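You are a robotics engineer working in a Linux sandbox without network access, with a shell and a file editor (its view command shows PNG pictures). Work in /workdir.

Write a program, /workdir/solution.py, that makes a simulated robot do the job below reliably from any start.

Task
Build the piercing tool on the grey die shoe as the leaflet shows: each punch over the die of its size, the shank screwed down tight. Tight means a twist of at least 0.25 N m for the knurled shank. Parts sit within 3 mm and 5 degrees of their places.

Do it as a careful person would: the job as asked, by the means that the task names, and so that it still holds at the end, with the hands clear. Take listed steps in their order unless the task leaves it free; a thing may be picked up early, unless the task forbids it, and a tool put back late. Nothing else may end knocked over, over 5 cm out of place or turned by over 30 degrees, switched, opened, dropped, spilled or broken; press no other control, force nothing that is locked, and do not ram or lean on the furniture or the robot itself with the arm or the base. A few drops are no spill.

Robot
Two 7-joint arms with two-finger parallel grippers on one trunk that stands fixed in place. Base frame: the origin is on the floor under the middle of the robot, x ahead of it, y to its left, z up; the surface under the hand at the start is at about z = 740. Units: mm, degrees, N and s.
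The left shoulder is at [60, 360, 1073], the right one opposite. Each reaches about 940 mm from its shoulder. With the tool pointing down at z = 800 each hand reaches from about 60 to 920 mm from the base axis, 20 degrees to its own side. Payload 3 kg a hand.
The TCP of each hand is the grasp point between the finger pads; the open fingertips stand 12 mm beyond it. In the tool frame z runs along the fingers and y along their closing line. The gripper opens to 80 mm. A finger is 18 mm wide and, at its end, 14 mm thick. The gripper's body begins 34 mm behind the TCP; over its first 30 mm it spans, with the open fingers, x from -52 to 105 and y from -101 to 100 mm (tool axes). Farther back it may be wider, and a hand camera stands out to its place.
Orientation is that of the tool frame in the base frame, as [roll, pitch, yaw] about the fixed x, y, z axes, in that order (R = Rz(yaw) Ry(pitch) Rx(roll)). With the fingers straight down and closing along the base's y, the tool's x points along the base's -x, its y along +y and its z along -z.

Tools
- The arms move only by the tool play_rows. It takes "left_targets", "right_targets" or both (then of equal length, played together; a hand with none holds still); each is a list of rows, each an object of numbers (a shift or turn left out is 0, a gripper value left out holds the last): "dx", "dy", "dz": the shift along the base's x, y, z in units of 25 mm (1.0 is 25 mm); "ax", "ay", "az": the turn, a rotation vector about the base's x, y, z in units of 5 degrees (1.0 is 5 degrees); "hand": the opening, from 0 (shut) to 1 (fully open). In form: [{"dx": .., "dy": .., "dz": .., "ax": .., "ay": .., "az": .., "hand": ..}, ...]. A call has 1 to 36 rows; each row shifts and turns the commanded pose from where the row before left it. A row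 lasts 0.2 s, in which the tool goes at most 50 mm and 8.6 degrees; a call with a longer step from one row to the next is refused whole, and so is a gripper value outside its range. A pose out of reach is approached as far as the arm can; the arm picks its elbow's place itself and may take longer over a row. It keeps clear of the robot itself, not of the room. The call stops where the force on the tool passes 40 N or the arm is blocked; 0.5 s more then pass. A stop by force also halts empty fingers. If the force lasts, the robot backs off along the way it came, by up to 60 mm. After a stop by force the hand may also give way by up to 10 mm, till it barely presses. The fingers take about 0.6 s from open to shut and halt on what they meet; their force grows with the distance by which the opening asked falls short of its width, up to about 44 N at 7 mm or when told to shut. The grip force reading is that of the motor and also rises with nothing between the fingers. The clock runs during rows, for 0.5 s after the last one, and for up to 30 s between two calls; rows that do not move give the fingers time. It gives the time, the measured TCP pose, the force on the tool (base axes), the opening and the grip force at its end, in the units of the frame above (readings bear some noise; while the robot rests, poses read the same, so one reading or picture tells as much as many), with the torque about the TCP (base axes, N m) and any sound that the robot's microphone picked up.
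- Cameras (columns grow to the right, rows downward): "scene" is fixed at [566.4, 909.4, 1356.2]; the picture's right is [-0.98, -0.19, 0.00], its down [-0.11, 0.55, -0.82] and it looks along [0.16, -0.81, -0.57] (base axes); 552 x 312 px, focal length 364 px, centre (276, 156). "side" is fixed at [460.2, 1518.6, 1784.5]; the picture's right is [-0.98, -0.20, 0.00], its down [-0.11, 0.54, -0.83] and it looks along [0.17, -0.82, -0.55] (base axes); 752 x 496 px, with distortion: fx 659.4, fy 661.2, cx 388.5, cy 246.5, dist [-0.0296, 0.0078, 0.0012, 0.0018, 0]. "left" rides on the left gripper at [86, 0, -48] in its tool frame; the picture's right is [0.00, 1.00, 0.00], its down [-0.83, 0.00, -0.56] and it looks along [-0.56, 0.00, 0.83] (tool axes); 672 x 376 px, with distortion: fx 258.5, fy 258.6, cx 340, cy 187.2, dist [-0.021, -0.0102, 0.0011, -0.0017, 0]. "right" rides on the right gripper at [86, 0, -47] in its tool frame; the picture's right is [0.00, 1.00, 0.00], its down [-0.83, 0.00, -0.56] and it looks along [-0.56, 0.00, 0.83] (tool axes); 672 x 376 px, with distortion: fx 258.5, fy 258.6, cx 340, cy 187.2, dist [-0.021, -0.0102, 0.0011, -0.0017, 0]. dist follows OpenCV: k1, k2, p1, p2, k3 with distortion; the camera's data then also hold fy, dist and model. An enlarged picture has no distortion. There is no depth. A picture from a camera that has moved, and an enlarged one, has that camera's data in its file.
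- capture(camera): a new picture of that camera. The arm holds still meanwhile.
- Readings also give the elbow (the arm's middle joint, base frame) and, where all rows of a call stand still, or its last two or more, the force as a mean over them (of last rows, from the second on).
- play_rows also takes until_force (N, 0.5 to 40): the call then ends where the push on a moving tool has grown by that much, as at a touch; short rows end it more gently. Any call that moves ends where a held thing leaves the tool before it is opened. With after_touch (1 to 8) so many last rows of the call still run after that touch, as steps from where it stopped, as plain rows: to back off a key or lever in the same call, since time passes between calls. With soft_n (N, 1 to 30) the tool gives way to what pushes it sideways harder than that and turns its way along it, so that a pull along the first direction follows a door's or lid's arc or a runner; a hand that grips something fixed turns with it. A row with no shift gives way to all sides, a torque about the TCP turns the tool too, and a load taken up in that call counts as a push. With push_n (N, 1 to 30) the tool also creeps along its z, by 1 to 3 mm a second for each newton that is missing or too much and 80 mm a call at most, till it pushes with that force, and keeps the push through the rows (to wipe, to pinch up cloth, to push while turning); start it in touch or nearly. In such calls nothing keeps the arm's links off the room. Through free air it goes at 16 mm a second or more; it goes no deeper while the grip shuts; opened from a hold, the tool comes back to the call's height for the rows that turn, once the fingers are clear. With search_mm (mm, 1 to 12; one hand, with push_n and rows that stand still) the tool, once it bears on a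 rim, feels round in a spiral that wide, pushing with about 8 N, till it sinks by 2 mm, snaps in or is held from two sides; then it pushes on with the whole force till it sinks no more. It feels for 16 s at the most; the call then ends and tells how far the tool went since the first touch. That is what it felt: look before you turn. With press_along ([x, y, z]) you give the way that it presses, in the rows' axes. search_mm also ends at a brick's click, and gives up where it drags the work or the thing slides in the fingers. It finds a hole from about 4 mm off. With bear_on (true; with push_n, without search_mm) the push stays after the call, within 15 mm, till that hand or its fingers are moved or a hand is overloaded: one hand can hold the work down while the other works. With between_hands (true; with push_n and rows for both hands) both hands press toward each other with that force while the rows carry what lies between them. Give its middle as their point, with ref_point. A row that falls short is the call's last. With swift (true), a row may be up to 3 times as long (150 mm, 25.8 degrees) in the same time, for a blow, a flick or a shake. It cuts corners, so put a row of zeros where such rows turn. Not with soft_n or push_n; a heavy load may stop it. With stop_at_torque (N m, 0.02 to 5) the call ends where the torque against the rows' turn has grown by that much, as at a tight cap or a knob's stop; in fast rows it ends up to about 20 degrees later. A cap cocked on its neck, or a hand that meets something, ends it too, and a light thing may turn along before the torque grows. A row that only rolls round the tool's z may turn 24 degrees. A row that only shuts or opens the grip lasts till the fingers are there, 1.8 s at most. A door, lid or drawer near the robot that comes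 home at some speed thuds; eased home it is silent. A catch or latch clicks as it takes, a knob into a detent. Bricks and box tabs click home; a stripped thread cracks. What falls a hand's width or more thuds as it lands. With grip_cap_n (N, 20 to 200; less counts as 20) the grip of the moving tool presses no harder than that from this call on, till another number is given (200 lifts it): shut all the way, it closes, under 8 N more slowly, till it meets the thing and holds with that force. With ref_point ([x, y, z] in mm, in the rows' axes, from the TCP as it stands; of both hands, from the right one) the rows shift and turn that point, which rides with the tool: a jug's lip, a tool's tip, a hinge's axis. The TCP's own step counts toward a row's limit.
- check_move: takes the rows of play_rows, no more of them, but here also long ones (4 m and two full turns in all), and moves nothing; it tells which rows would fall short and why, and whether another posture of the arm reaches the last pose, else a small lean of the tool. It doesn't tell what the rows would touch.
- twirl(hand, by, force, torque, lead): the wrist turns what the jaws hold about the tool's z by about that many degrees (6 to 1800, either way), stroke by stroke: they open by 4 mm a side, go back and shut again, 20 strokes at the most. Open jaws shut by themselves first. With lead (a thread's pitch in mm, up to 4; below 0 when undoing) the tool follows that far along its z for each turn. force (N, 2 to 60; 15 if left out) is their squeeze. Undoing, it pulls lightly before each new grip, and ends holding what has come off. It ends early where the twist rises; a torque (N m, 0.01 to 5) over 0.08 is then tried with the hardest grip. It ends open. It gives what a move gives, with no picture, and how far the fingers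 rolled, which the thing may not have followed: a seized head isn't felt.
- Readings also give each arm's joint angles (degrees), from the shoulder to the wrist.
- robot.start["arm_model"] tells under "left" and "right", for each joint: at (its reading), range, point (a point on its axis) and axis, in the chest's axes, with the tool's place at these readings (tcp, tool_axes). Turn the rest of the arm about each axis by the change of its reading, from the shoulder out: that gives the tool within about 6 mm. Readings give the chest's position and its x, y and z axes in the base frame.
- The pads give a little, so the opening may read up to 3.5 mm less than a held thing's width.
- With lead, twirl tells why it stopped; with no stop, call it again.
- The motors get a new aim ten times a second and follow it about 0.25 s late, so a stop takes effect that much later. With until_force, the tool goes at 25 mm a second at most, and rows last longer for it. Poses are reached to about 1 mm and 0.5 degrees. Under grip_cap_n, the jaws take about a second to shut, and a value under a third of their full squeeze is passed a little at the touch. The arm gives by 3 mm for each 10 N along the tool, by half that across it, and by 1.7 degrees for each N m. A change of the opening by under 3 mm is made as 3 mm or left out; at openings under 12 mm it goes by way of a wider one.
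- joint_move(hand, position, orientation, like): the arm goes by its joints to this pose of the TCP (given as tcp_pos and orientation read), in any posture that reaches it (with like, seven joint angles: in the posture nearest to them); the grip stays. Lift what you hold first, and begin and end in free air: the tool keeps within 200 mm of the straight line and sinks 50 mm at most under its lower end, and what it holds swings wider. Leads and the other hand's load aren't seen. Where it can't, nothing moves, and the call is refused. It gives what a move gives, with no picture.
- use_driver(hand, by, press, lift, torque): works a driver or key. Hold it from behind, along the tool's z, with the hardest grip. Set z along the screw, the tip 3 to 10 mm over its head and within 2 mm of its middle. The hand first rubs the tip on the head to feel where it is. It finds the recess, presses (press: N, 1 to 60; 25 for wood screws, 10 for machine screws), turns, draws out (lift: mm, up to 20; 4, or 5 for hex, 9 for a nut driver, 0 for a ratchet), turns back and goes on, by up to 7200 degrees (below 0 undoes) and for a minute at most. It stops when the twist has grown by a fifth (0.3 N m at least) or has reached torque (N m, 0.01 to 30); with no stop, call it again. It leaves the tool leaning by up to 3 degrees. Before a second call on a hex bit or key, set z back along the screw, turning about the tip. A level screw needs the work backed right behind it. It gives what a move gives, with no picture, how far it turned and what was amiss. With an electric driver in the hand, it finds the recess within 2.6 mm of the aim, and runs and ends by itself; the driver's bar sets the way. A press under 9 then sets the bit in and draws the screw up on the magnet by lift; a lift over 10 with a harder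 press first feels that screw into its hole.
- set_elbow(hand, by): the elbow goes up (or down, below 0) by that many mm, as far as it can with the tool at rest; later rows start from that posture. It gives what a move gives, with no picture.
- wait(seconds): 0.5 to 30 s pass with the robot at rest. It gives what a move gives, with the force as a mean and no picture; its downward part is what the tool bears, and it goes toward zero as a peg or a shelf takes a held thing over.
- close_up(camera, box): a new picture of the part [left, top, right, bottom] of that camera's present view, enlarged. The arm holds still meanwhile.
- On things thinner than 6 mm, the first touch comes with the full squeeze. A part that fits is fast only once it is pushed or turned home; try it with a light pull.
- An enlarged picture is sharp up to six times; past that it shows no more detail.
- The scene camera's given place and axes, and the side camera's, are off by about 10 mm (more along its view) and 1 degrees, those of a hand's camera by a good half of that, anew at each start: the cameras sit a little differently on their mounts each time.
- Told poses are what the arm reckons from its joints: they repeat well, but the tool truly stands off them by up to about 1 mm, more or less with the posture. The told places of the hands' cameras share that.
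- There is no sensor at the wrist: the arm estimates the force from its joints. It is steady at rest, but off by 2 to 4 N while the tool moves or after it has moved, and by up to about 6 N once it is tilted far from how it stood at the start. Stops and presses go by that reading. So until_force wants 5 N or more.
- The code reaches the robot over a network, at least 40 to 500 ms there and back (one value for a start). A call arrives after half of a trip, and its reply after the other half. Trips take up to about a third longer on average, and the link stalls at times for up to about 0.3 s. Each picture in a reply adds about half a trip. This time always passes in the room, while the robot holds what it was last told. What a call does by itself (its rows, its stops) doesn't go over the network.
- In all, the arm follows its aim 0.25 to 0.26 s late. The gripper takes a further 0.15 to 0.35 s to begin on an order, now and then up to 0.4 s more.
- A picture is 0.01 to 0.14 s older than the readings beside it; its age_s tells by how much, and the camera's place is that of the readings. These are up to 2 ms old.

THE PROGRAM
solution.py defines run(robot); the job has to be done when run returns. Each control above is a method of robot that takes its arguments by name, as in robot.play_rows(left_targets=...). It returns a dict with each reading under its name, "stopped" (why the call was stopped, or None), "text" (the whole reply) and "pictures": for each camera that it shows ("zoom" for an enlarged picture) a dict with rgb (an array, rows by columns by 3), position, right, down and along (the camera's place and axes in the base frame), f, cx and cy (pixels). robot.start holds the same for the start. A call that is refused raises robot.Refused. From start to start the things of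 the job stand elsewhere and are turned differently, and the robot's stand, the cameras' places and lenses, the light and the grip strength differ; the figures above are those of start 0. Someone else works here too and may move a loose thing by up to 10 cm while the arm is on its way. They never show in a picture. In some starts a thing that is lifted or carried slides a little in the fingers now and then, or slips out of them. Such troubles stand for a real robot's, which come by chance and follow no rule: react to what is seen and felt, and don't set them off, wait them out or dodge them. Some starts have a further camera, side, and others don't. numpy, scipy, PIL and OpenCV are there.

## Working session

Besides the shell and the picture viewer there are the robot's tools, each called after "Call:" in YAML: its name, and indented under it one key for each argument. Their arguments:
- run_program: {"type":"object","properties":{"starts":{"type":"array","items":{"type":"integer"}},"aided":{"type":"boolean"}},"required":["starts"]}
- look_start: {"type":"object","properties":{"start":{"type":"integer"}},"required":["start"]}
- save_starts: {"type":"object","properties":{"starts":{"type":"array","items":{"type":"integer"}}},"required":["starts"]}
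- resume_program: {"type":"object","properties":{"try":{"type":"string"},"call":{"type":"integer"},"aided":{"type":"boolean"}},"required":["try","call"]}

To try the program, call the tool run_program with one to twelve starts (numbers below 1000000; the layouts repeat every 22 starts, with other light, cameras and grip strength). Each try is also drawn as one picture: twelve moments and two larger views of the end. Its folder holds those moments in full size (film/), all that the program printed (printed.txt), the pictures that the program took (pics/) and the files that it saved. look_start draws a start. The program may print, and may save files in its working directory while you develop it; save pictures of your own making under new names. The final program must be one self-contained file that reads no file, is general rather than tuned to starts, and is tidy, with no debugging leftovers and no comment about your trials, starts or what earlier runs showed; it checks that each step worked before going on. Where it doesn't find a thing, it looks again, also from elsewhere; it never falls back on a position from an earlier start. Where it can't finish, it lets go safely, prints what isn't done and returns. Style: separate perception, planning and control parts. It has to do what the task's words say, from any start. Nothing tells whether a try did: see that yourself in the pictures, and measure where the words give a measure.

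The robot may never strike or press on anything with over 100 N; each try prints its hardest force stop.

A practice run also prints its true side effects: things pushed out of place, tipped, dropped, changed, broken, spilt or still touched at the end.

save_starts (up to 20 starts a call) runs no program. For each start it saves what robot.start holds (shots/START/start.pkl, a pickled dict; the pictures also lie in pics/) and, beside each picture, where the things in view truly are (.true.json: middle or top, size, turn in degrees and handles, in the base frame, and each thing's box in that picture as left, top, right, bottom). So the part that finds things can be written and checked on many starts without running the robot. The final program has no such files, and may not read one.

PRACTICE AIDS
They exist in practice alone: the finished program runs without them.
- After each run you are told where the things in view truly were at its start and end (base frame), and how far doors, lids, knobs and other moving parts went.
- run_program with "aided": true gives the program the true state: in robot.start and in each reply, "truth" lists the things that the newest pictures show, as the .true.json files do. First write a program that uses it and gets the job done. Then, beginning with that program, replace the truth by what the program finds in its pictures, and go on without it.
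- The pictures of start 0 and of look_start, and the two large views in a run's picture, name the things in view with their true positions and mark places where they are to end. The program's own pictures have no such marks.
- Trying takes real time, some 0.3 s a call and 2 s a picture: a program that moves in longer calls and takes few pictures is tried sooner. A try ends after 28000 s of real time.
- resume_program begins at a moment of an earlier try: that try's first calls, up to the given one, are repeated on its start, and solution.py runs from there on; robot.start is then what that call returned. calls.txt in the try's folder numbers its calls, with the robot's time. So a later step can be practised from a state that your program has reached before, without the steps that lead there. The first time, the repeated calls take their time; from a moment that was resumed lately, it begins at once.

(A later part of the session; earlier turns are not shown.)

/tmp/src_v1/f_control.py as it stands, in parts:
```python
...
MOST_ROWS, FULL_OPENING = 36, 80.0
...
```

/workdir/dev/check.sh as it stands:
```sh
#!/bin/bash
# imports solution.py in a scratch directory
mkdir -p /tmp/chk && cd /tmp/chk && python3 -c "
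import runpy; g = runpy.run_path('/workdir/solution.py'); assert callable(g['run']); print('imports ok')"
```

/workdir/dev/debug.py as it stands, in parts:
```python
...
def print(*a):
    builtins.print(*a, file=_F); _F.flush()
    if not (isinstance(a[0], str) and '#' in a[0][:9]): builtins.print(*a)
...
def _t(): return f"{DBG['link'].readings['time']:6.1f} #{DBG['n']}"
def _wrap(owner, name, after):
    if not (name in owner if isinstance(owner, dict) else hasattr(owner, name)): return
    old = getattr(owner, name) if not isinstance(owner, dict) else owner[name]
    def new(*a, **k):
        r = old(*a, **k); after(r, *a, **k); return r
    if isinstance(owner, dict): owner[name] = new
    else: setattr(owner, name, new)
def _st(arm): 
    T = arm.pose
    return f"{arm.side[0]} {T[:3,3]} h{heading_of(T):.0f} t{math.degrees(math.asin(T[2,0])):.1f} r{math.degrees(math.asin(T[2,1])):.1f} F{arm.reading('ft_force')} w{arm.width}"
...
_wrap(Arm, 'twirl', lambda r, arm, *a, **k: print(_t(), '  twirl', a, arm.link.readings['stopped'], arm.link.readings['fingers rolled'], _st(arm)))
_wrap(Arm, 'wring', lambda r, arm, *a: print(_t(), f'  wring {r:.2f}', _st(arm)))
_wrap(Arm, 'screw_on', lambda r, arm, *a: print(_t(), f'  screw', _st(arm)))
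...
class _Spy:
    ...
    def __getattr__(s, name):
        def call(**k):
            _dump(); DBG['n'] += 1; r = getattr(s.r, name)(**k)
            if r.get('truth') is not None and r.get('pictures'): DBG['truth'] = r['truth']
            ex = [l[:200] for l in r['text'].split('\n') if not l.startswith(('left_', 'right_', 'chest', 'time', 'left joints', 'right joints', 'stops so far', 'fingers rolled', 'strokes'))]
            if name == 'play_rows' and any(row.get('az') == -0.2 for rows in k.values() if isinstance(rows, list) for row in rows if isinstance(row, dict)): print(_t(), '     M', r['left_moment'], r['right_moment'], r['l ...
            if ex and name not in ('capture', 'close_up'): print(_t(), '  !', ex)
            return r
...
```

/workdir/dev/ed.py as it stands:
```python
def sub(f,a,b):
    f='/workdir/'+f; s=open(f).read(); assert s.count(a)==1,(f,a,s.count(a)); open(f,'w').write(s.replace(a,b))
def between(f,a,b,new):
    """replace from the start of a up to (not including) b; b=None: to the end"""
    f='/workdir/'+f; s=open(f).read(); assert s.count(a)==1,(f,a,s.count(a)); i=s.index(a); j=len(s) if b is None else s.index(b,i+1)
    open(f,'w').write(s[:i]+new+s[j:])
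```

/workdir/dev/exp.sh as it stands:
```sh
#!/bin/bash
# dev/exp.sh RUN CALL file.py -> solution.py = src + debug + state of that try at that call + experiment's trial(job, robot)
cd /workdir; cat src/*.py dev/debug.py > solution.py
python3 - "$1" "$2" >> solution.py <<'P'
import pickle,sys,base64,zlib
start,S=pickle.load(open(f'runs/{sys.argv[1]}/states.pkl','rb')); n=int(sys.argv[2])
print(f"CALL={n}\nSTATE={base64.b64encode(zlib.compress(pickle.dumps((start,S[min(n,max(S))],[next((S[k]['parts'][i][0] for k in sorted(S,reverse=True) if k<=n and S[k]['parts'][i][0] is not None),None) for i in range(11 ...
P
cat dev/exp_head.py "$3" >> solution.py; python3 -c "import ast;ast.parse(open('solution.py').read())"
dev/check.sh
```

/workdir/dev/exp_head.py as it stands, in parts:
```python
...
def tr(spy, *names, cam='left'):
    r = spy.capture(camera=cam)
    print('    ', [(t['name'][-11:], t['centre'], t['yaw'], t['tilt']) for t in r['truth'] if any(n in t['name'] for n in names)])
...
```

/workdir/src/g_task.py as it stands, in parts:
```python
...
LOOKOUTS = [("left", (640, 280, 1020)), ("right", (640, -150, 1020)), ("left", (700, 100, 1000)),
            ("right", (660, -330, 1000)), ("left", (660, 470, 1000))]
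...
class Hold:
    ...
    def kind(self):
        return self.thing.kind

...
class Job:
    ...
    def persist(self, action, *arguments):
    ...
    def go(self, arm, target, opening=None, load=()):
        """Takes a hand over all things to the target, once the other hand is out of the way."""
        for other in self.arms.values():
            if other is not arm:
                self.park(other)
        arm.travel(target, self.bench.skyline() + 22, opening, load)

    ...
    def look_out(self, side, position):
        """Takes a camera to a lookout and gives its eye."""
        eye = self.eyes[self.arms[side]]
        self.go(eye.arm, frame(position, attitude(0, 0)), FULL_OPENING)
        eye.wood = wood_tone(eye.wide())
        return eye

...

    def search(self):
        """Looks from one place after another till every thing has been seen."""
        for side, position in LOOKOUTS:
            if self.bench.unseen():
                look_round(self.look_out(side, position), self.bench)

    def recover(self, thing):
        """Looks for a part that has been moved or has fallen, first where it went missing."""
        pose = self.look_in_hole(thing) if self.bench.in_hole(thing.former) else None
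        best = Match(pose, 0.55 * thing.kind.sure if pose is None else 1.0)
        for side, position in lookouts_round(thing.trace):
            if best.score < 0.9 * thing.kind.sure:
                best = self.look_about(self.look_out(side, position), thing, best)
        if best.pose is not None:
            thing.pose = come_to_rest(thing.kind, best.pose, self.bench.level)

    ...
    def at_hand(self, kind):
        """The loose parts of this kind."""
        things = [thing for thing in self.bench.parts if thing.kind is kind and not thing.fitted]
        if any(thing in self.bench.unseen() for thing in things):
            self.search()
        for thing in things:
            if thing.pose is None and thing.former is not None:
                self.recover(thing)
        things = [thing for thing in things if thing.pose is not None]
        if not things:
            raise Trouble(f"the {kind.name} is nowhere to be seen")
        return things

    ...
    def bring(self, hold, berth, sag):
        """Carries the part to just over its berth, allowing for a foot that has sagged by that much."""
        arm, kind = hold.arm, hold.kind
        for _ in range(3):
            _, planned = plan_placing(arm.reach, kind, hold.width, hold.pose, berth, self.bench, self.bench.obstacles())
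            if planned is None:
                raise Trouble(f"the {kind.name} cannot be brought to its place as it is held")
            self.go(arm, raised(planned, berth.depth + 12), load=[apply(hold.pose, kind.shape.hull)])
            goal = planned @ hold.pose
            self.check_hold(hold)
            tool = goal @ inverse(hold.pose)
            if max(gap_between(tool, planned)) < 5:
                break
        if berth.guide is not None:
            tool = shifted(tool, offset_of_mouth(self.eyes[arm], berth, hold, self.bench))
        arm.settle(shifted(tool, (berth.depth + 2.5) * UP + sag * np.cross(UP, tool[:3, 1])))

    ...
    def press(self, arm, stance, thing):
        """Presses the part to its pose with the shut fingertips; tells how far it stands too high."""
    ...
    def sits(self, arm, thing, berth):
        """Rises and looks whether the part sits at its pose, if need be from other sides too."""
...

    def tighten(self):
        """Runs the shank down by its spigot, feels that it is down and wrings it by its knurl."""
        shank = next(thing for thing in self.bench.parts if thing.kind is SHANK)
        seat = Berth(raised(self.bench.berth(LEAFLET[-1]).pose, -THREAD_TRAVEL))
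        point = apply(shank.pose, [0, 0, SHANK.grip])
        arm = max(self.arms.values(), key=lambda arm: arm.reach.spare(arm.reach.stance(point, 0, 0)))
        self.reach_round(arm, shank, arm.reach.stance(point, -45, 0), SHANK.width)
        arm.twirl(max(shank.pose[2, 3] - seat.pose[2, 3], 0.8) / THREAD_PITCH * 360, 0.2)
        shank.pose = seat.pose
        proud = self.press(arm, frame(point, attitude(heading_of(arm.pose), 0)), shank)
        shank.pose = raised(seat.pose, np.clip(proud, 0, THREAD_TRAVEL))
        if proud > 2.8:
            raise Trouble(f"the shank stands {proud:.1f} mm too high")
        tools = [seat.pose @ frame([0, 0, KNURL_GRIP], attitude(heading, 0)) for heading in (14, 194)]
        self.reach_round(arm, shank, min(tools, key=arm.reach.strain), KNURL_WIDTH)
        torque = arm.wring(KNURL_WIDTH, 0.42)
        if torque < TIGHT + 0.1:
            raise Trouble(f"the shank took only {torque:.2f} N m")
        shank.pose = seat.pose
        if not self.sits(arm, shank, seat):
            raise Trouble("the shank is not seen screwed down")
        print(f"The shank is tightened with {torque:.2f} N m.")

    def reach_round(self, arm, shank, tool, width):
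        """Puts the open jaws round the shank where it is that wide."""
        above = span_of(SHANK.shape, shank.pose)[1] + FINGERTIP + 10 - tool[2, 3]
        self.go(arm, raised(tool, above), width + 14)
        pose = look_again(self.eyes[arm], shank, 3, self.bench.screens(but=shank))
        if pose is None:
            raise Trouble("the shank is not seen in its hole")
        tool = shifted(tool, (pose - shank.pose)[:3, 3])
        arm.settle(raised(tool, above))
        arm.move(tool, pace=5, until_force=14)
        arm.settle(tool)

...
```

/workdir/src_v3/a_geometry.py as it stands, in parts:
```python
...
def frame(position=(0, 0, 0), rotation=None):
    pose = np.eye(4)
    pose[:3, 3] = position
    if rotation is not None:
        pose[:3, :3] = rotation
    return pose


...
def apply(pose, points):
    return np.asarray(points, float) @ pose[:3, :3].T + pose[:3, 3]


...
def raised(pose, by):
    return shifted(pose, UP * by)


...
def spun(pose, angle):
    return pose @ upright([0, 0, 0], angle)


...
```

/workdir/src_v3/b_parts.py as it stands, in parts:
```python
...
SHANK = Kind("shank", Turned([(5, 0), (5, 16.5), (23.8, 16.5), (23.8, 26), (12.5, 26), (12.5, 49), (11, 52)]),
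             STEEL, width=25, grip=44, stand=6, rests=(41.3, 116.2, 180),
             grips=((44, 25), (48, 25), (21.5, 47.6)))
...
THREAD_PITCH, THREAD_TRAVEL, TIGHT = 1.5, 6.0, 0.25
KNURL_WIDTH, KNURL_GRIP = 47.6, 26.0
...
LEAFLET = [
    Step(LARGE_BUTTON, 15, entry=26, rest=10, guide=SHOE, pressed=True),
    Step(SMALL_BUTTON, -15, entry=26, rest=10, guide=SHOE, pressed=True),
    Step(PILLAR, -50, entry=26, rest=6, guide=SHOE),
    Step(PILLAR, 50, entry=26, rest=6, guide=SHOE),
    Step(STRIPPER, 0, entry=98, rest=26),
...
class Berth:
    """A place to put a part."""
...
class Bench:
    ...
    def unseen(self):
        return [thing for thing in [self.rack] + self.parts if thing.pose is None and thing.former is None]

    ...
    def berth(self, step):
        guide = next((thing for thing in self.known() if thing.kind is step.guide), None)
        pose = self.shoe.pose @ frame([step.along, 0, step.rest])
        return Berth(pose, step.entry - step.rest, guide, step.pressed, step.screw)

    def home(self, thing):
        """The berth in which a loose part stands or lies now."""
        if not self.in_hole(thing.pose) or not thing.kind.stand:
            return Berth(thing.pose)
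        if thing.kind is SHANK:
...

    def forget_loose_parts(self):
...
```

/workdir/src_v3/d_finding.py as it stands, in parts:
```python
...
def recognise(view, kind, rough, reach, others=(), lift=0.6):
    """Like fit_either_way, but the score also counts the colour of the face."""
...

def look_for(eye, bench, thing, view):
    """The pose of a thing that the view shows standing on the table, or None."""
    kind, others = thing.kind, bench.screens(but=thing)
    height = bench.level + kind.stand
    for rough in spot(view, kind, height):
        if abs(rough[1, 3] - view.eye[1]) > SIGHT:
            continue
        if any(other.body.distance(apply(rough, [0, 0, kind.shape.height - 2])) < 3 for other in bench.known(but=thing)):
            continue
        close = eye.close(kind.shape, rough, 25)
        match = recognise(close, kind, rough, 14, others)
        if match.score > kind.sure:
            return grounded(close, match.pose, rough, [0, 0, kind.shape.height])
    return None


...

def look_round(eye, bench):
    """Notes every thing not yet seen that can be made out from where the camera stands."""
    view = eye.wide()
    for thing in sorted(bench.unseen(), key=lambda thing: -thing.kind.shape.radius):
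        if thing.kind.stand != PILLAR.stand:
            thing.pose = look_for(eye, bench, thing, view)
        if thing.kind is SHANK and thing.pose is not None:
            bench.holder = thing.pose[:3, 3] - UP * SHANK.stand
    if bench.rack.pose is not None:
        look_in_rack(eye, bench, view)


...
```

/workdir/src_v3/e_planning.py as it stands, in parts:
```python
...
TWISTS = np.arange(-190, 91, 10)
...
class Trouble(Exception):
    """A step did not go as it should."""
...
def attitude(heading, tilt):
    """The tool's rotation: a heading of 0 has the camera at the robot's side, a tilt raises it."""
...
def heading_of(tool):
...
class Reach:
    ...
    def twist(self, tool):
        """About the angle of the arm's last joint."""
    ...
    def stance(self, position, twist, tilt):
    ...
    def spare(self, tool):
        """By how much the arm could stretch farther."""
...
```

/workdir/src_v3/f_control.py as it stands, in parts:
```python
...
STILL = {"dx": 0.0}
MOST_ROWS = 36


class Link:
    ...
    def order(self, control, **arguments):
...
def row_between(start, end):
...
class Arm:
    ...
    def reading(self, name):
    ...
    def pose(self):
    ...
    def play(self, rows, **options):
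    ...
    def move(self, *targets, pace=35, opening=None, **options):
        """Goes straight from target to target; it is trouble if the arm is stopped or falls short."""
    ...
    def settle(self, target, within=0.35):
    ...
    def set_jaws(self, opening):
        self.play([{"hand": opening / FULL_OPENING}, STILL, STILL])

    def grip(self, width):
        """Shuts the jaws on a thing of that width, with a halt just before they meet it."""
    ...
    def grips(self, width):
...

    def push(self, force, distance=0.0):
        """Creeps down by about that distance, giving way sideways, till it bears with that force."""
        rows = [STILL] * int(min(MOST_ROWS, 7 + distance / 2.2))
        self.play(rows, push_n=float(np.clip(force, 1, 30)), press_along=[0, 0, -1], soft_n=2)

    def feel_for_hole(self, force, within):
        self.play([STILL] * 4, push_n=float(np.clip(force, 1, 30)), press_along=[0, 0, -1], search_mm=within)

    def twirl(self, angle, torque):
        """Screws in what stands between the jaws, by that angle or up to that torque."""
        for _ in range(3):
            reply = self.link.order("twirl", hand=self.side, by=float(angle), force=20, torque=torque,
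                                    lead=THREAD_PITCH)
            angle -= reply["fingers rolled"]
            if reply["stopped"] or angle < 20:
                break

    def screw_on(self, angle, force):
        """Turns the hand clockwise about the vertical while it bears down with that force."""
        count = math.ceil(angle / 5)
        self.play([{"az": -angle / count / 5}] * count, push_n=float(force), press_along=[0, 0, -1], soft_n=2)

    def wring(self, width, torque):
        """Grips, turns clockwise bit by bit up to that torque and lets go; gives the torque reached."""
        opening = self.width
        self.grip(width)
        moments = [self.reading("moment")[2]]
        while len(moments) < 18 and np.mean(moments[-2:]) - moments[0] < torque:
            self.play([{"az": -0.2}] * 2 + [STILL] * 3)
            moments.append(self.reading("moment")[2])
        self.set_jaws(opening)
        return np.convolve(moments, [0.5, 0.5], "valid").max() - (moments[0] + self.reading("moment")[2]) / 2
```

```bash
cd /workdir && cat > /tmp/e.py <<'EOF'
exec(open('/workdir/dev/ed.py').read())
D='src/d_finding.py'; G='src/g_task.py'; C='src/f_control.py'
sub(D,'def look_for(eye, bench, thing, view):','def look_for(eye, bench, thing, view, strictness):')
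sub(D,'''        match = recognise(close, kind, rough, 14, others)
        if match.score > kind.sure:''','''        match = recognise(close, kind, rough, 14, others)
        if match.score > strictness * kind.sure:''')
sub(D,'def look_round(eye, bench):','def look_round(eye, bench, strictness):')
sub(D,'look_for(eye, bench, thing, view)\n','look_for(eye, bench, thing, view, strictness)\n')
between(G,'    def search(self):','    def recover(','''    def search(self):
        """Looks from one place after another till every thing has been seen; doubtful ones count last."""
        for strictness, (side, position) in itertools.product((1.22, 1.04), LOOKOUTS):
            if self.bench.unseen():
                look_round(self.look_out(side, position), self.bench, strictness)

''')
sub(G,'''        if any(thing in self.bench.unseen() for thing in things):
            self.search()''','''        if any(thing in self.bench.unseen() for thing in things):
            self.bench.forget_loose_parts()
            self.search()''')
between(G,'    def tighten(self):','    def reach_round(','''    def tighten(self):
        """Runs the shank nearly down by its spigot, feels how far down it is and wrings it by its knurl."""
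        shank = next(thing for thing in self.bench.parts if thing.kind is SHANK)
        seat = Berth(raised(self.bench.berth(LEAFLET[-1]).pose, -THREAD_TRAVEL))
        point = apply(shank.pose, [0, 0, SHANK.grip])
        arm = max(self.arms.values(), key=lambda arm: arm.reach.spare(arm.reach.stance(point, 0, 0)))
        proud = shank.pose[2, 3] - seat.pose[2, 3]
        if proud > THREAD_PITCH:
            self.reach_round(arm, shank, arm.reach.stance(point, -45, 0), SHANK.width)
            arm.twirl(proud / THREAD_PITCH * 360 - LEAFLET[-1].screw - 0.4 * WRING_STROKE, 0.8 * TIGHT)
            shank.pose = seat.pose
            proud = self.press(arm, frame(point, attitude(heading_of(arm.pose), 0)), shank)
            shank.pose = raised(seat.pose, np.clip(proud, 0, THREAD_TRAVEL))
        if proud > THREAD_PITCH:
            raise Trouble(f"the shank stands {proud:.1f} mm too high")
        tools = [seat.pose @ frame([0, 0, KNURL_GRIP], attitude(heading + WRING_STROKE / 2, 0))
                 for heading in (0, 180)]
        self.reach_round(arm, shank, min(tools, key=arm.reach.strain), KNURL_WIDTH)
        torque = arm.wring(KNURL_WIDTH, TIGHT + 0.2)
        if torque < TIGHT + 0.12:
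            raise Trouble(f"the shank took only {torque:.2f} N m")
        shank.pose = seat.pose
        if not self.sits(arm, shank, seat):
            raise Trouble("the shank is not seen screwed down")
        print(f"The shank is tightened with {torque:.2f} N m.")

''')
between(C,'    def twirl(self','    def screw_on(','''    def twirl(self, angle, torque):
        """Screws in what stands between the jaws, by that angle or up to that torque, and lets go."""
        opening = self.width
        for _ in range(4):
            reply = self.link.order("twirl", hand=self.side, by=float(angle), force=20, torque=torque,
                                    lead=THREAD_PITCH)
            angle -= reply["fingers rolled"]
            if reply["stopped"] or angle < 15:
                break
        self.set_jaws(opening)

''')
between(C,'    def wring(self',None,'''    def wring(self, width, torque):
        """Grips, turns clockwise bit by bit up to that torque and lets go; gives the torque reached."""
        opening, turned = self.width, 0
        self.grip(width)
        moments = [self.reading("moment")[2]]
        while turned < WRING_STROKE and np.mean(moments[-2:]) - moments[0] < torque:
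            step = 5 if moments[-1] - moments[0] < torque / 3 else 2
            self.play([{"az": -step / 10}] * 2 + [STILL] * 3)
            moments.append(self.reading("moment")[2])
            turned += step
        self.set_jaws(opening)
        unloaded = (moments[0] + self.reading("moment")[2]) / 2
        return np.convolve(moments, [0.5, 0.5], "valid").max() - unloaded


''')
sub(C,'MOST_ROWS = 36\n','MOST_ROWS = 36\nWRING_STROKE = 96\n')
EOF
python3 /tmp/e.py; cat > /tmp/x.py <<'EOF'
def trial(job, spy):
    job.persist(job.tighten); tr(spy, 'shank', 'punch', 'top plate')
EOF
dev/exp.sh 035_start47 371 /tmp/x.py
```

```text
imports ok
```

Call:
resume_program:
  try: "035_start47"
  call: 371
  aided: true

```text
start 47: the program crashed; ended at 729 s after 15 calls; force stops 1, the hardest at 49 N; side effects: none; picture: runs/039_start47/film.png
truly, at the start (base frame, mm): stripper plate middle [617.0, 345.0, 747.0], turned -68.0 degrees; top plate middle [729.0, 333.0, 748.0], turned -112.0 degrees; guide pillar middle [820.0, -60.0, 790.0], turned -90.0 degrees; small die button middle [721.0, 55.0, 748.0], turned -84.0 degrees; blue die spring middle [865.0, 316.0, 756.0], turned -56.0 degrees; small punch middle [820.0, -160.0, 777.0], turned -90.0 degrees; guide pillar middle [820.0, -110.0, 790.0], turned -90.0 degrees; large die button middle [698.0, -15.0, 748.0], turned -90.0 degrees; blue die spring middle [823.0, 434.0, 756.0], turned -64.0 degrees; large punch middle [820.0, -210.0, 777.0], turned -90.0 degrees; knurled shank middle [700.0, -180.0, 772.0], turned -90.0 degrees
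truly, at the end (base frame, mm): stripper plate middle [790.0, 130.0, 773.0], turned -90.0 degrees; top plate middle [789.0, 130.0, 820.0], turned -89.0 degrees; guide pillar middle [790.0, 180.0, 792.0], turned -70.0 degrees; small die button middle [790.0, 145.0, 758.0], turned -67.0 degrees; blue die spring middle [789.0, 180.0, 796.0], turned -48.0 degrees; small punch middle [789.0, 145.0, 801.0], turned -28.0 degrees; guide pillar middle [790.0, 80.0, 792.0], turned -78.0 degrees; large die button middle [790.0, 115.0, 758.0], turned -73.0 degrees; blue die spring middle [790.0, 80.0, 796.0], turned -91.0 degrees; large punch middle [790.0, 116.0, 804.0], turned -80.0 degrees; knurled shank middle [790.0, 130.0, 848.0], turned -57.0 degrees; leaflet middle [1087.0, 96.0, 873.0], turned -70.0 degrees
Traceback (most recent call last):
  File "solution.py", line 2139, in run
    try: trial(*restore(robot))
         ~~~~~^^^^^^^^^^^^^^^^^
  File "solution.py", line 2143, in trial
    job.persist(job.tighten); tr(spy, 'shank', 'punch', 'top plate')
    ~~~~~~~~~~~^^^^^^^^^^^^^
  File "solution.py", line 1656, in persist
    action(*arguments)
    ~~~~~~^^^^^^^^^^^^
  File "solution.py", line 1977, in tighten
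    arm.twirl(proud / THREAD_PITCH * 360 - LEAFLET[-1].screw - 0.4 * WRING_STROKE, 0.8 * TIGHT)
    ~~~~~~~~~^^^^^^^^^^^^^^^^^^^^^^^^^^^^^^^^^^^^^^^^^^^^^^^^^^^^^^^^^^^^^^^^^^^^^^^^^^^^^^^^^^
  File "solution.py", line 2038, in new
    r = old(*a, **k); after(r, *a, **k); return r
                      ~~~~~^^^^^^^^^^^^
  File "solution.py", line 2075, in <lambda>
    _wrap(Arm, 'twirl', lambda r, arm, *a, **k: print(_t(), '  twirl', a, arm.link.readings['stopped'], arm.link.readings['fingers rolled'], _st(arm)))
                                                                                                        ~~~~~~~~~~~~~~~~~^^^^^^^^^^^^^^^^^^
KeyError: 'fingers rolled'
```

```bash
cd /workdir && cut -c1-150 runs/039_start47/log.txt | grep -v settle
```

```text
 642.5 #373   travel l [790.1 131.9 902.1] h-63 t-0.1 r0.1 F[-0.6  0.4  0.8] w38.7 [ 10  51  11  66 -10  63 -41]
 642.5 #374   fit shank 0.53 n273 [789.48 131.99 827.05] d[-0.9   1.38  0.05] y-90.2 l0.1 err[0.48 1.96 0.05] tilt0
 717.1 #385   ! ['stopped: the force on the tool passed its limit at 49 N (the readings are from after the stop); the commanded pose is now the measur
```

```bash
cd /workdir && sed -i "s/, arm.link.readings\['stopped'\], arm.link.readings\['fingers rolled'\], _st(arm)/, _st(arm)/" dev/debug.py && sed -i "s/            if ex and name not in/            if name == 'twirl': print(_t(), '     rolled', r['fingers rolled'], r.get('strokes'), r['time'], r[k['hand'] + '_tcp_pos'], r[k['hand'] + '_grip_width'])\n            if ex and name not in/" dev/debug.py; tail -8 runs/039_start47/calls.txt; grep settle runs/039_start47/log.txt; cat > solution.py <<'EOF'
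def run(robot):
    def show(r):
        t = robot.capture(camera='left')['truth']
        print(r['time'], r.get('fingers rolled'), r.get('strokes'), r['stopped'], r['left_tcp_pos'], r['left_orientation'], r['left_grip_width'], r['left_ft_force'])
        print('   ', [(x['name'][-11:], x['centre'], x['yaw'], x['tilt']) for x in t if any(n in x['name'] for n in ('shank', 'punch', 'top pl'))])
    r0 = robot.start
    r = robot.twirl(hand='left', by=260, force=20, torque=0.2, lead=1.5)
    print(r0['time'], r0.get('fingers rolled'), r0.get('strokes'), r0['left_tcp_pos'], r0['left_orientation'], r0['left_grip_width'])
    show(r)
EOF
```

```text
379 649.1 s play_rows
380 650.1 s play_rows
381 651.1 s play_rows
382 652.1 s play_rows
383 653.1 s play_rows
384 717.1 s twirl
385 727.3 s twirl
386 728.9 s play_rows
 646.8 #378   settle l [789.  132.3 901.2] h-63 t0.1 r-0.3 F[ 0.4  0.7 -0.2] w38.7 off [-0.52  0.43  0.21]
 653.1 #383   settle l [789.1 131.3 871.3] h-62 t-0.1 r0.1 F[-0.7  0.8  0.6] w38.7 off [-0.42 -0.57  0.31]
```

Call:
resume_program:
  try: "039_start47"
  call: 384
  aided: true

```text
start 47: the program ran to its end; ended at 745 s after 2 calls; force stops 0; side effects: none; picture: runs/040_start47/film.png
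truly, at the start (base frame, mm): stripper plate middle [617.0, 345.0, 747.0], turned -68.0 degrees; top plate middle [729.0, 333.0, 748.0], turned -112.0 degrees; guide pillar middle [820.0, -60.0, 790.0], turned -90.0 degrees; small die button middle [721.0, 55.0, 748.0], turned -84.0 degrees; blue die spring middle [865.0, 316.0, 756.0], turned -56.0 degrees; small punch middle [820.0, -160.0, 777.0], turned -90.0 degrees; guide pillar middle [820.0, -110.0, 790.0], turned -90.0 degrees; large die button middle [698.0, -15.0, 748.0], turned -90.0 degrees; blue die spring middle [823.0, 434.0, 756.0], turned -64.0 degrees; large punch middle [820.0, -210.0, 777.0], turned -90.0 degrees; knurled shank middle [700.0, -180.0, 772.0], turned -90.0 degrees
truly, at the end (base frame, mm): stripper plate middle [790.0, 130.0, 773.0], turned -90.0 degrees; top plate middle [790.0, 129.0, 820.0], turned -91.0 degrees; guide pillar middle [790.0, 180.0, 792.0], turned -69.0 degrees; blue die spring middle [790.0, 180.0, 796.0], turned -65.0 degrees; small punch middle [790.0, 145.0, 804.0], turned -66.0 degrees; guide pillar middle [789.0, 80.0, 792.0], turned -80.0 degrees; blue die spring middle [789.0, 79.0, 796.0], turned -91.0 degrees; knurled shank middle [790.0, 129.0, 847.0], turned 40.0 degrees; leaflet middle [1087.0, 96.0, 873.0], turned -70.0 degrees
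717.1 1060.0 7 [790.1, 130.5, 867.0] [-180.0, 0.0, -43.3] 38.7
744.4 260.0 3 None [789.7, 130.7, 866.3] [-179.6, -0.3, 56.4] 38.7 [0.0, -0.1, -1.1]
    [('top plate', [790.0, 129.0, 820.0], -91.0, 0), ('small punch', [790.0, 145.0, 804.0], -66.0, 0), ('urled shank', [790.0, 129.0, 847.0], 40.0, 0)]
```

```bash
cd /workdir && ls runs/029_start11; grep ' held ' runs/035_start47/log.txt | grep -v took | cut -c1-120; cat > /tmp/x.py <<'EOF'
def trial(job, spy):
    arm = job.arms['left']; home = arm.pose.copy()
    def state():
        t = spy.capture(camera='left')['truth']
        return [(x['name'][-11:], x['centre'][2], x['yaw']) for x in t if any(n in x['name'] for n in ('shank', 'small punch', 'top pl'))]
    for i in range(40):
        r = arm.link.order("twirl", hand='left', by=120.0, force=20, lead=1.5, torque=0.2)
        back = r['fingers rolled']
        if r['stopped']: print('TWIRL', i, r['time'], back, r['stopped'][:60], state()); arm.set_jaws(38.7)
        if back < 10: continue
        if arm.reach.twist(arm.pose) + back > 80:
            arm.move(frame(arm.pose[:3,3], attitude(-130, 0)))
        arm.grip(25)
        n = math.ceil(back / 8)
        r = arm.play([{"az": back / n / 5, "dz": back / n / 240 / 25}] * n)
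        if r['stopped']: print('OWN', i, r['time'], r['stopped'][:60], state())
        arm.set_jaws(38.7)
        if i % 10 == 9: print(i, r['time'], arm.pose[:3, 3], state())
EOF
dev/exp.sh 039_start47 384 /tmp/x.py
```

```text
calls.txt
film.png
log.pkl
log.txt
printed.txt
solution.py
states.pkl
 167.5 #97   held large die button 0.68 n115 [789.3  115.77 778.35] d[-0.44  0.18  0.16] y10.3 l0.6
 218.2 #129   held small die button 0.65 n85 [790.15 145.38 778.4 ] d[-0.35  0.16  0.1 ] y-4.7 l0.3
 275.5 #162   held guide pillar 0.81 n131 [791.   180.6  778.37] d[ 0.18 -0.22  0.41] y-71.8 l0.1
 321.5 #187   held guide pillar 0.68 n152 [790.38  81.24 778.09] d[0.4  0.24 0.28] y-79.1 l0.1
 366.9 #215   held stripper plate 0.58 n231 [790.34 130.43 850.98] d[0.09 0.23 0.19] y-90.1 l0.8
 405.6 #238   held die spring 0.58 n134 [790.43  80.19 851.22] d[-0.35  0.06  0.12] y-25.7 l0.1
 443.5 #260   held die spring 0.60 n132 [790.31 179.86 850.08] d[ 0.28 -0.01  0.16] y-6.9 l0.5
 475.5 #279   held top plate 0.63 n431 [789.87 131.45 850.14] d[0.04 0.91 0.56] y-90.4 l0.8
 515.7 #301   held large punch 0.69 n134 [790.51 115.06 840.26] d[ 0.28 -0.89  0.33] y-71.2 l0.9
 561.2 #330   held small punch 0.55 n84 [791.17 145.52 840.26] d[ 0.46 -0.53  0.3 ] y-64.7 l0.6
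 618.6 #359   held shank 0.46 n192 [790.77 130.72 840.  ] d[0.31 0.31 0.26] y89.9 l0.2
imports ok
```

Call:
resume_program:
  try: "039_start47"
  call: 384
  aided: true

```text
start 47: the program ran to its end; ended at 1382 s after 167 calls; force stops 1, the hardest at 103 N; side effects: pt shank is still touched; picture: runs/041_start47/film.png
truly, at the start (base frame, mm): stripper plate middle [617.0, 345.0, 747.0], turned -68.0 degrees; top plate middle [729.0, 333.0, 748.0], turned -112.0 degrees; guide pillar middle [820.0, -60.0, 790.0], turned -90.0 degrees; small die button middle [721.0, 55.0, 748.0], turned -84.0 degrees; blue die spring middle [865.0, 316.0, 756.0], turned -56.0 degrees; small punch middle [820.0, -160.0, 777.0], turned -90.0 degrees; guide pillar middle [820.0, -110.0, 790.0], turned -90.0 degrees; large die button middle [698.0, -15.0, 748.0], turned -90.0 degrees; blue die spring middle [823.0, 434.0, 756.0], turned -64.0 degrees; large punch middle [820.0, -210.0, 777.0], turned -90.0 degrees; knurled shank middle [700.0, -180.0, 772.0], turned -90.0 degrees
truly, at the end (base frame, mm): stripper plate middle [790.0, 130.0, 773.0], turned -90.0 degrees; top plate middle [790.0, 131.0, 820.0], turned -91.0 degrees; guide pillar middle [790.0, 180.0, 792.0], turned -75.0 degrees; blue die spring middle [790.0, 181.0, 796.0], turned -63.0 degrees; guide pillar middle [790.0, 81.0, 792.0], turned -79.0 degrees; blue die spring middle [790.0, 80.0, 796.0], turned -90.0 degrees; large punch middle [790.0, 116.0, 804.0], turned -80.0 degrees; knurled shank middle [790.0, 131.0, 848.0], turned -77.0 degrees; leaflet middle [1087.0, 96.0, 873.0], turned -70.0 degrees
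TWIRL 3 779.9 41.0 the force on the tool passed its limit at 103 N (the reading [('top plate', 823.0, -90.0), ('small punch', 807.0, -55.0), ('urled shank', 851.0, -116.0)]
9 892.0 [791.8 130.9 867.2] [('top plate', 820.0, -90.0), ('urled shank', 848.0, -76.0)]
19 1054.7 [790.5 131.3 862.2] [('top plate', 820.0, -91.0), ('urled shank', 848.0, -77.0)]
29 1217.6 [791.1 130.5 861. ] [('top plate', 820.0, -90.0), ('urled shank', 848.0, -77.0)]
39 1380.4 [790.2 132.4 861. ] [('top plate', 820.0, -91.0), ('urled shank', 848.0, -77.0)]
```

```bash
cd /workdir; cat > /tmp/x.py <<'EOF'
def trial(job, spy):
    arm = job.arms['left']; home = arm.pose.copy()
    def state():
        t = spy.capture(camera='left')['truth']
        return [(x['name'][-11:], x['centre'][2], x['yaw']) for x in t if any(n in x['name'] for n in ('shank', 'punch', 'top pl'))]
    arm.move(frame(arm.pose[:3,3], attitude(20, 0)))
    for i in range(100):
        arm.grip(25)
        n = 8
        r = arm.play([{"az": -160 / n / 5}] * n + [STILL], push_n=3.0, press_along=[0, 0, -1], soft_n=2)
        if r['stopped']: print('SOFT', i, r['time'], r['stopped'][:60], state())
        if i < 2: print(_st(arm), state())
        arm.set_jaws(38.7)
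        arm.grip(25)
        r = arm.play([{"az": 160 / n / 5, "dz": 160 / n / 240 / 25}] * n)
        if r['stopped']: print('OWN', i, r['time'], r['stopped'][:60], state())
        if i < 2: print(_st(arm), state())
        arm.set_jaws(38.7)
        arm.move(frame(home[:3,3], attitude(20, 0)))
        if i % 20 == 19: print(i, r['time'], arm.pose[:3, 3], state())
EOF
dev/exp.sh 039_start47 384 /tmp/x.py
```

```text
imports ok
```

Call:
resume_program:
  try: "039_start47"
  call: 384
  aided: true

```text
start 47: the program ran to its end; ended at 2211 s after 712 calls; force stops 1, the hardest at 40 N; side effects: none; picture: runs/042_start47/film.png
truly, at the start (base frame, mm): stripper plate middle [617.0, 345.0, 747.0], turned -68.0 degrees; top plate middle [729.0, 333.0, 748.0], turned -112.0 degrees; guide pillar middle [820.0, -60.0, 790.0], turned -90.0 degrees; small die button middle [721.0, 55.0, 748.0], turned -84.0 degrees; blue die spring middle [865.0, 316.0, 756.0], turned -56.0 degrees; small punch middle [820.0, -160.0, 777.0], turned -90.0 degrees; guide pillar middle [820.0, -110.0, 790.0], turned -90.0 degrees; large die button middle [698.0, -15.0, 748.0], turned -90.0 degrees; blue die spring middle [823.0, 434.0, 756.0], turned -64.0 degrees; large punch middle [820.0, -210.0, 777.0], turned -90.0 degrees; knurled shank middle [700.0, -180.0, 772.0], turned -90.0 degrees
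truly, at the end (base frame, mm): stripper plate middle [790.0, 130.0, 773.0], turned -90.0 degrees; top plate middle [789.0, 129.0, 820.0], turned -90.0 degrees; guide pillar middle [790.0, 179.0, 792.0], turned -87.0 degrees; blue die spring middle [789.0, 180.0, 796.0], turned -88.0 degrees; guide pillar middle [790.0, 79.0, 792.0], turned -78.0 degrees; blue die spring middle [790.0, 79.0, 796.0], turned -77.0 degrees; large punch middle [790.0, 114.0, 804.0], turned -87.0 degrees; knurled shank middle [789.0, 129.0, 848.0], turned -60.0 degrees; leaflet middle [1087.0, 96.0, 873.0], turned -70.0 degrees
l [789.7 130.6 866. ] h-140 t-0.3 r0.2 F[-0.3  1.   2.9] w24.3 [('top plate', 820.0, -91.0), ('small punch', 804.0, -66.0), ('urled shank', 848.0, 139.0)]
l [789.5 130.9 865.7] h20 t-0.4 r0.1 F[-1.1  2.5  0. ] w24.6 [('top plate', 820.0, -90.0), ('large punch', 804.0, -72.0), ('urled shank', 848.0, -60.0)]
l [789.6 129.9 866. ] h-141 t-0.2 r0.2 F[-1.1 -0.3  4.8] w24.3 [('top plate', 820.0, -90.0), ('small punch', 804.0, -66.0), ('urled shank', 848.0, 139.0)]
l [790.5 131.1 864.8] h20 t-0.3 r0.1 F[-1.1  1.9  0.2] w24.6 [('top plate', 820.0, -90.0), ('large punch', 804.0, -71.0), ('urled shank', 848.0, -60.0)]
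19 1016.1 [789.2 130.3 865.8] [('top plate', 820.0, -91.0), ('large punch', 804.0, -77.0), ('urled shank', 848.0, -58.0)]
39 1311.4 [789.8 130.3 867.4] [('top plate', 820.0, -89.0), ('large punch', 804.0, -78.0), ('urled shank', 848.0, -59.0)]
59 1611.7 [789.2 130.3 866.2] [('top plate', 820.0, -90.0), ('large punch', 804.0, -88.0), ('urled shank', 848.0, -56.0)]
79 1908.9 [789.9 130.  866.8] [('top plate', 820.0, -90.0), ('large punch', 804.0, -85.0), ('urled shank', 848.0, -60.0)]
99 2207.3 [789.7 131.1 868. ] [('top plate', 820.0, -90.0), ('large punch', 804.0, -87.0), ('urled shank', 848.0, -60.0)]
```

```bash
cd /workdir; grep -n -B3 -A4 '  ! ' runs/042_start47/log.txt | cut -c1-190; sed -n '1,3p' runs/041_start47/calls.txt >/dev/null; grep -n -B4 -A3 '  ! ' runs/041_start47/log.txt | cut -c1-170
```

```text
113-1511.0 #764   grip l [789.9 130.6 866.5] h20 t-0.2 r0.0 F[-0.6 -0.3 -0.7] w24.3 33.5 M [-0.18 -0.04  0.03]
114-1518.2 #767   grip l [789.6 130.8 864.1] h-140 t-0.1 r0.2 F[ 1.   0.5 -0.9] w24.6 32.9 M [-0.44 -0.06  0.07]
115-1525.7 #771   grip l [789.9 130.4 867.5] h20 t0.2 r0.2 F[0.2 3.2 1.2] w24.3 33.4 M [-0.34  0.15  0.1 ]
116:1530.1 #774   ! ['stopped in row 6 (left hand): the force on the tool passed its limit at 40 N (the readings are from after the stop); the commanded pose is now the measured one']
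117-1534.0 #775   grip l [789.  130.3 864.3] h-140 t1.2 r0.0 F[-2.4 -1.2 -0.5] w24.6 32.8 M [0.   0.09 0.12]
118-1541.6 #779   grip l [789.5 130.5 867. ] h20 t-0.2 r0.0 F[-0.4  1.3  0.3] w24.6 32.8 M [-0.12  0.15 -0.04]
119-1549.2 #782   grip l [790.1 131.2 866.7] h-141 t0.1 r0.6 F[0.4 1.1 0.7] w24.6 33.1 M [-0.28  0.03  0.16]
120-1557.5 #786   grip l [789.5 130.8 865.3] h20 t-0.2 r0.3 F[-1.3  0.5 -1.4] w25.0 33.5 M [-0.08 -0.28  0.29]
4- 753.4 #391   grip l [790.2 130.6 866.1] h137 t0.2 r-0.0 F[-0.1 -0.1  1.4] w24.6 32.7 M [ 0.09 -0.08  0.17]
5- 758.6 #394      rolled 120.0 2 766.8 [790.2, 130.3, 866.2] 38.7
6- 769.6 #395   grip l [790.2 130.3 866.2] h137 t0.2 r-0.0 F[-0.9  0.5  0.8] w24.6 33.2 M [-0.18 -0.15  0.12]
7- 774.7 #398      rolled 41.0 1 779.9 [790.4, 130.7, 865.4] 25.0
8: 774.7 #398   ! ['stopped: the force on the tool passed its limit at 103 N (the readings are from after the stop); the commanded pose is now the measured one']
9-TWIRL 3 779.9 41.0 the force on the tool passed its limit at 103 N (the reading [('top plate', 823.0, -90.0), ('small punch', 807.0, -55.0), ('urled shank', 851.0, -116
10- 784.5 #401   grip l [791.5 130.5 869.2] h-159 t0.6 r0.3 F[-0.7  0.4  0. ] w24.6 32.5 M [-0.03  0.03 -0.06]
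11- 787.7 #404      rolled 120.0 3 804.1 [791.7, 130.9, 869.2] 38.4
```

```bash
cd /workdir; cat > /tmp/x.py <<'EOF'
import re
def trial(job, spy):
    arm = job.arms['left']; home = arm.pose.copy()
    def state():
        t = spy.capture(camera='left')['truth']
        return [(x['name'][-11:], x['centre'][2], x['yaw']) for x in t if any(n in x['name'] for n in ('shank', 'punch', 'top pl'))]
    W = [{'az': 0.02, 'dz': 0.001}, {'az': -0.02, 'dz': -0.001}]
    for off in (0, 2):
        for m in 'CBA':
            res = []
            for i in range(50):
                if i % 5 == 0: arm.settle(frame(home[:3,3], attitude(-150 + 3 * i, 0)) @ frame([0, off, 0]))
                if m == 'A': r = arm.play([{'hand': 0.0} | W[1]] + W * 3, until_force=12, grip_cap_n=200)
                if m == 'B': r = arm.play([{'hand': 27.5 / 80}, STILL, {'hand': 0.0} | W[1]] + W * 3, until_force=12, grip_cap_n=200)
                if m == 'C': r = arm.play([{'hand': 0.0} | W[1]] + W * 5, until_force=12, grip_cap_n=20)
                if r['stopped']:
                    res.append(re.findall(r'[\d.]+ N', r['stopped']) or r['stopped'][:50])
                    if 'limit' in r['stopped']: res.append(state())
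                g = arm.reading('grip_force')
                arm.set_jaws(33)
            print(off, m, g, len(res), res[:12])
    print(state())
EOF
dev/exp.sh 039_start47 384 /tmp/x.py
```

```text
imports ok
```

Call:
resume_program:
  try: "039_start47"
  call: 384
  aided: true

```text
start 47: the program ran to its end; ended at 2158 s after 787 calls; force stops 0; side effects: none; picture: runs/043_start47/film.png
truly, at the start (base frame, mm): stripper plate middle [617.0, 345.0, 747.0], turned -68.0 degrees; top plate middle [729.0, 333.0, 748.0], turned -112.0 degrees; guide pillar middle [820.0, -60.0, 790.0], turned -90.0 degrees; small die button middle [721.0, 55.0, 748.0], turned -84.0 degrees; blue die spring middle [865.0, 316.0, 756.0], turned -56.0 degrees; small punch middle [820.0, -160.0, 777.0], turned -90.0 degrees; guide pillar middle [820.0, -110.0, 790.0], turned -90.0 degrees; large die button middle [698.0, -15.0, 748.0], turned -90.0 degrees; blue die spring middle [823.0, 434.0, 756.0], turned -64.0 degrees; large punch middle [820.0, -210.0, 777.0], turned -90.0 degrees; knurled shank middle [700.0, -180.0, 772.0], turned -90.0 degrees
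truly, at the end (base frame, mm): stripper plate middle [790.0, 130.0, 773.0], turned -90.0 degrees; top plate middle [791.0, 131.0, 820.0], turned -90.0 degrees; guide pillar middle [791.0, 180.0, 792.0], turned -69.0 degrees; small die button middle [790.0, 145.0, 758.0], turned -88.0 degrees; blue die spring middle [791.0, 180.0, 796.0], turned -58.0 degrees; small punch middle [791.0, 145.0, 804.0], turned -56.0 degrees; guide pillar middle [791.0, 80.0, 792.0], turned -85.0 degrees; large die button middle [790.0, 115.0, 758.0], turned -80.0 degrees; blue die spring middle [791.0, 80.0, 796.0], turned -95.0 degrees; large punch middle [791.0, 115.0, 804.0], turned -79.0 degrees; knurled shank middle [791.0, 131.0, 848.0], turned -75.0 degrees; leaflet middle [1087.0, 96.0, 873.0], turned -70.0 degrees
0 C 20.0 0 []
0 B 33.5 1 ['stopped in row 6 (left hand): the force on the too']
0 A 33.3 0 []
2 C 19.4 0 []
2 B 33.5 0 []
2 A 33.1 0 []
[('top plate', 820.0, -90.0), ('small punch', 804.0, -56.0), ('large punch', 804.0, -79.0), ('urled shank', 848.0, -75.0)]
```

```bash
cd /workdir; cat > /tmp/e.py <<'EOF'
exec(open('/workdir/dev/ed.py').read())
G='src/g_task.py'; C='src/f_control.py'
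between(C,'    def twirl(self','    def screw_on(','')
sub(C,'''    def wring(self''','''    def rows_to_roll(self, angle):
        count = math.ceil(abs(angle) / 20)
        return [row_between(self.pose, spun(self.pose, angle / count))] * count + [STILL]

    def run_down(self, width, angle):
        """Screws in what stands between the jaws by that angle, in as few strokes as the wrist allows."""
        opening, strokes = self.width, math.ceil(angle / LONGEST_STROKE)
        for stroke in range(strokes):
            if stroke:
                self.play(self.rows_to_roll(-angle / strokes))
            self.grip(width)
            stopped = not self.grips(width) or self.bear_down(self.rows_to_roll(angle / strokes), 3)["stopped"]
            self.set_jaws(opening)
            if stopped:
                break

    def wring(self''')
sub(C,'WRING_STROKE = 96\n','LONGEST_STROKE, WRING_STROKE = 272, 80\n')
between(C,'    def push(self','    def feel_for_hole(','''    def bear_down(self, rows, force):
        """Plays the rows while the hand pushes down with that force and gives way sideways."""
        return self.play(rows, push_n=float(np.clip(force, 1, 30)), press_along=[0, 0, -1], soft_n=2)

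    def push(self, force, distance=0.0):
        """Creeps down by about that distance, till it bears with that force."""
        self.bear_down([STILL] * int(min(MOST_ROWS, 7 + distance / 2.2)), force)

''')
sub(C,'''        self.play([{"az": -angle / count / 5}] * count, push_n=float(force), press_along=[0, 0, -1], soft_n=2)''','''        self.bear_down([{"az": -angle / count / 5}] * count, force)''')
sub(C,'''        self.play([{"hand": opening / FULL_OPENING}, STILL, STILL])
''','''        for _ in range(3):
            self.play([{"hand": min(opening / FULL_OPENING, 1.0)}, STILL, STILL])
            if self.width > opening - 3.5:
                break
''')
sub(G,'''            self.reach_round(arm, shank, arm.reach.stance(point, -45, 0), SHANK.width)
            arm.twirl(proud / THREAD_PITCH * 360 - LEAFLET[-1].screw - 0.4 * WRING_STROKE, 0.8 * TIGHT)
''','''            wound_back = TWISTS.mean() + arm.reach.sign * LONGEST_STROKE / 2
            self.reach_round(arm, shank, arm.reach.stance(point, wound_back, 0), SHANK.width)
            arm.run_down(SHANK.width, proud / THREAD_PITCH * 360 - LEAFLET[-1].screw - WRING_STROKE / 5)
''')
sub('dev/debug.py',"_wrap(Arm, 'wring'","_wrap(Arm, 'run_down', lambda r, arm, *a: print(_t(), '  run_down', a, _st(arm), arm.reading('joint angles')))\n_wrap(Arm, 'wring'")
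EOF
python3 /tmp/e.py; cat > /tmp/x.py <<'EOF'
def trial(job, spy):
    job.persist(job.tighten); tr(spy, 'shank', 'punch', 'top plate')
EOF
dev/exp.sh 035_start47 371 /tmp/x.py
```

```text
imports ok
```

Call:
resume_program:
  try: "035_start47"
  call: 371
  aided: true

```text
start 47: the program ran to its end; ended at 770 s after 68 calls; force stops 0; side effects: none; picture: runs/044_start47/film.png
truly, at the start (base frame, mm): stripper plate middle [617.0, 345.0, 747.0], turned -68.0 degrees; top plate middle [729.0, 333.0, 748.0], turned -112.0 degrees; guide pillar middle [820.0, -60.0, 790.0], turned -90.0 degrees; small die button middle [721.0, 55.0, 748.0], turned -84.0 degrees; blue die spring middle [865.0, 316.0, 756.0], turned -56.0 degrees; small punch middle [820.0, -160.0, 777.0], turned -90.0 degrees; guide pillar middle [820.0, -110.0, 790.0], turned -90.0 degrees; large die button middle [698.0, -15.0, 748.0], turned -90.0 degrees; blue die spring middle [823.0, 434.0, 756.0], turned -64.0 degrees; large punch middle [820.0, -210.0, 777.0], turned -90.0 degrees; knurled shank middle [700.0, -180.0, 772.0], turned -90.0 degrees
truly, at the end (base frame, mm): stripper plate middle [790.0, 130.0, 773.0], turned -91.0 degrees; top plate middle [790.0, 130.0, 820.0], turned -92.0 degrees; guide pillar middle [791.0, 180.0, 792.0], turned -69.0 degrees; small die button middle [790.0, 145.0, 758.0], turned -88.0 degrees; blue die spring middle [791.0, 180.0, 796.0], turned -66.0 degrees; small punch middle [791.0, 145.0, 804.0], turned -66.0 degrees; guide pillar middle [789.0, 80.0, 792.0], turned -78.0 degrees; large die button middle [790.0, 115.0, 758.0], turned -81.0 degrees; blue die spring middle [789.0, 80.0, 796.0],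 turned -91.0 degrees; large punch middle [789.0, 115.0, 804.0], turned -75.0 degrees; knurled shank middle [790.0, 130.0, 847.0], turned -21.0 degrees; leaflet middle [1087.0, 96.0, 873.0], turned -70.0 degrees
The shank is tightened with 0.38 N m.
     [('top plate', [790.0, 130.0, 820.0], -92.0, 0), ('small punch', [791.0, 145.0, 804.0], -66.0, 0), ('large punch', [789.0, 115.0, 804.0], -75.0, 0), ('urled shank', [790.0, 130.0, 847.0], -21.0, 0)]
```

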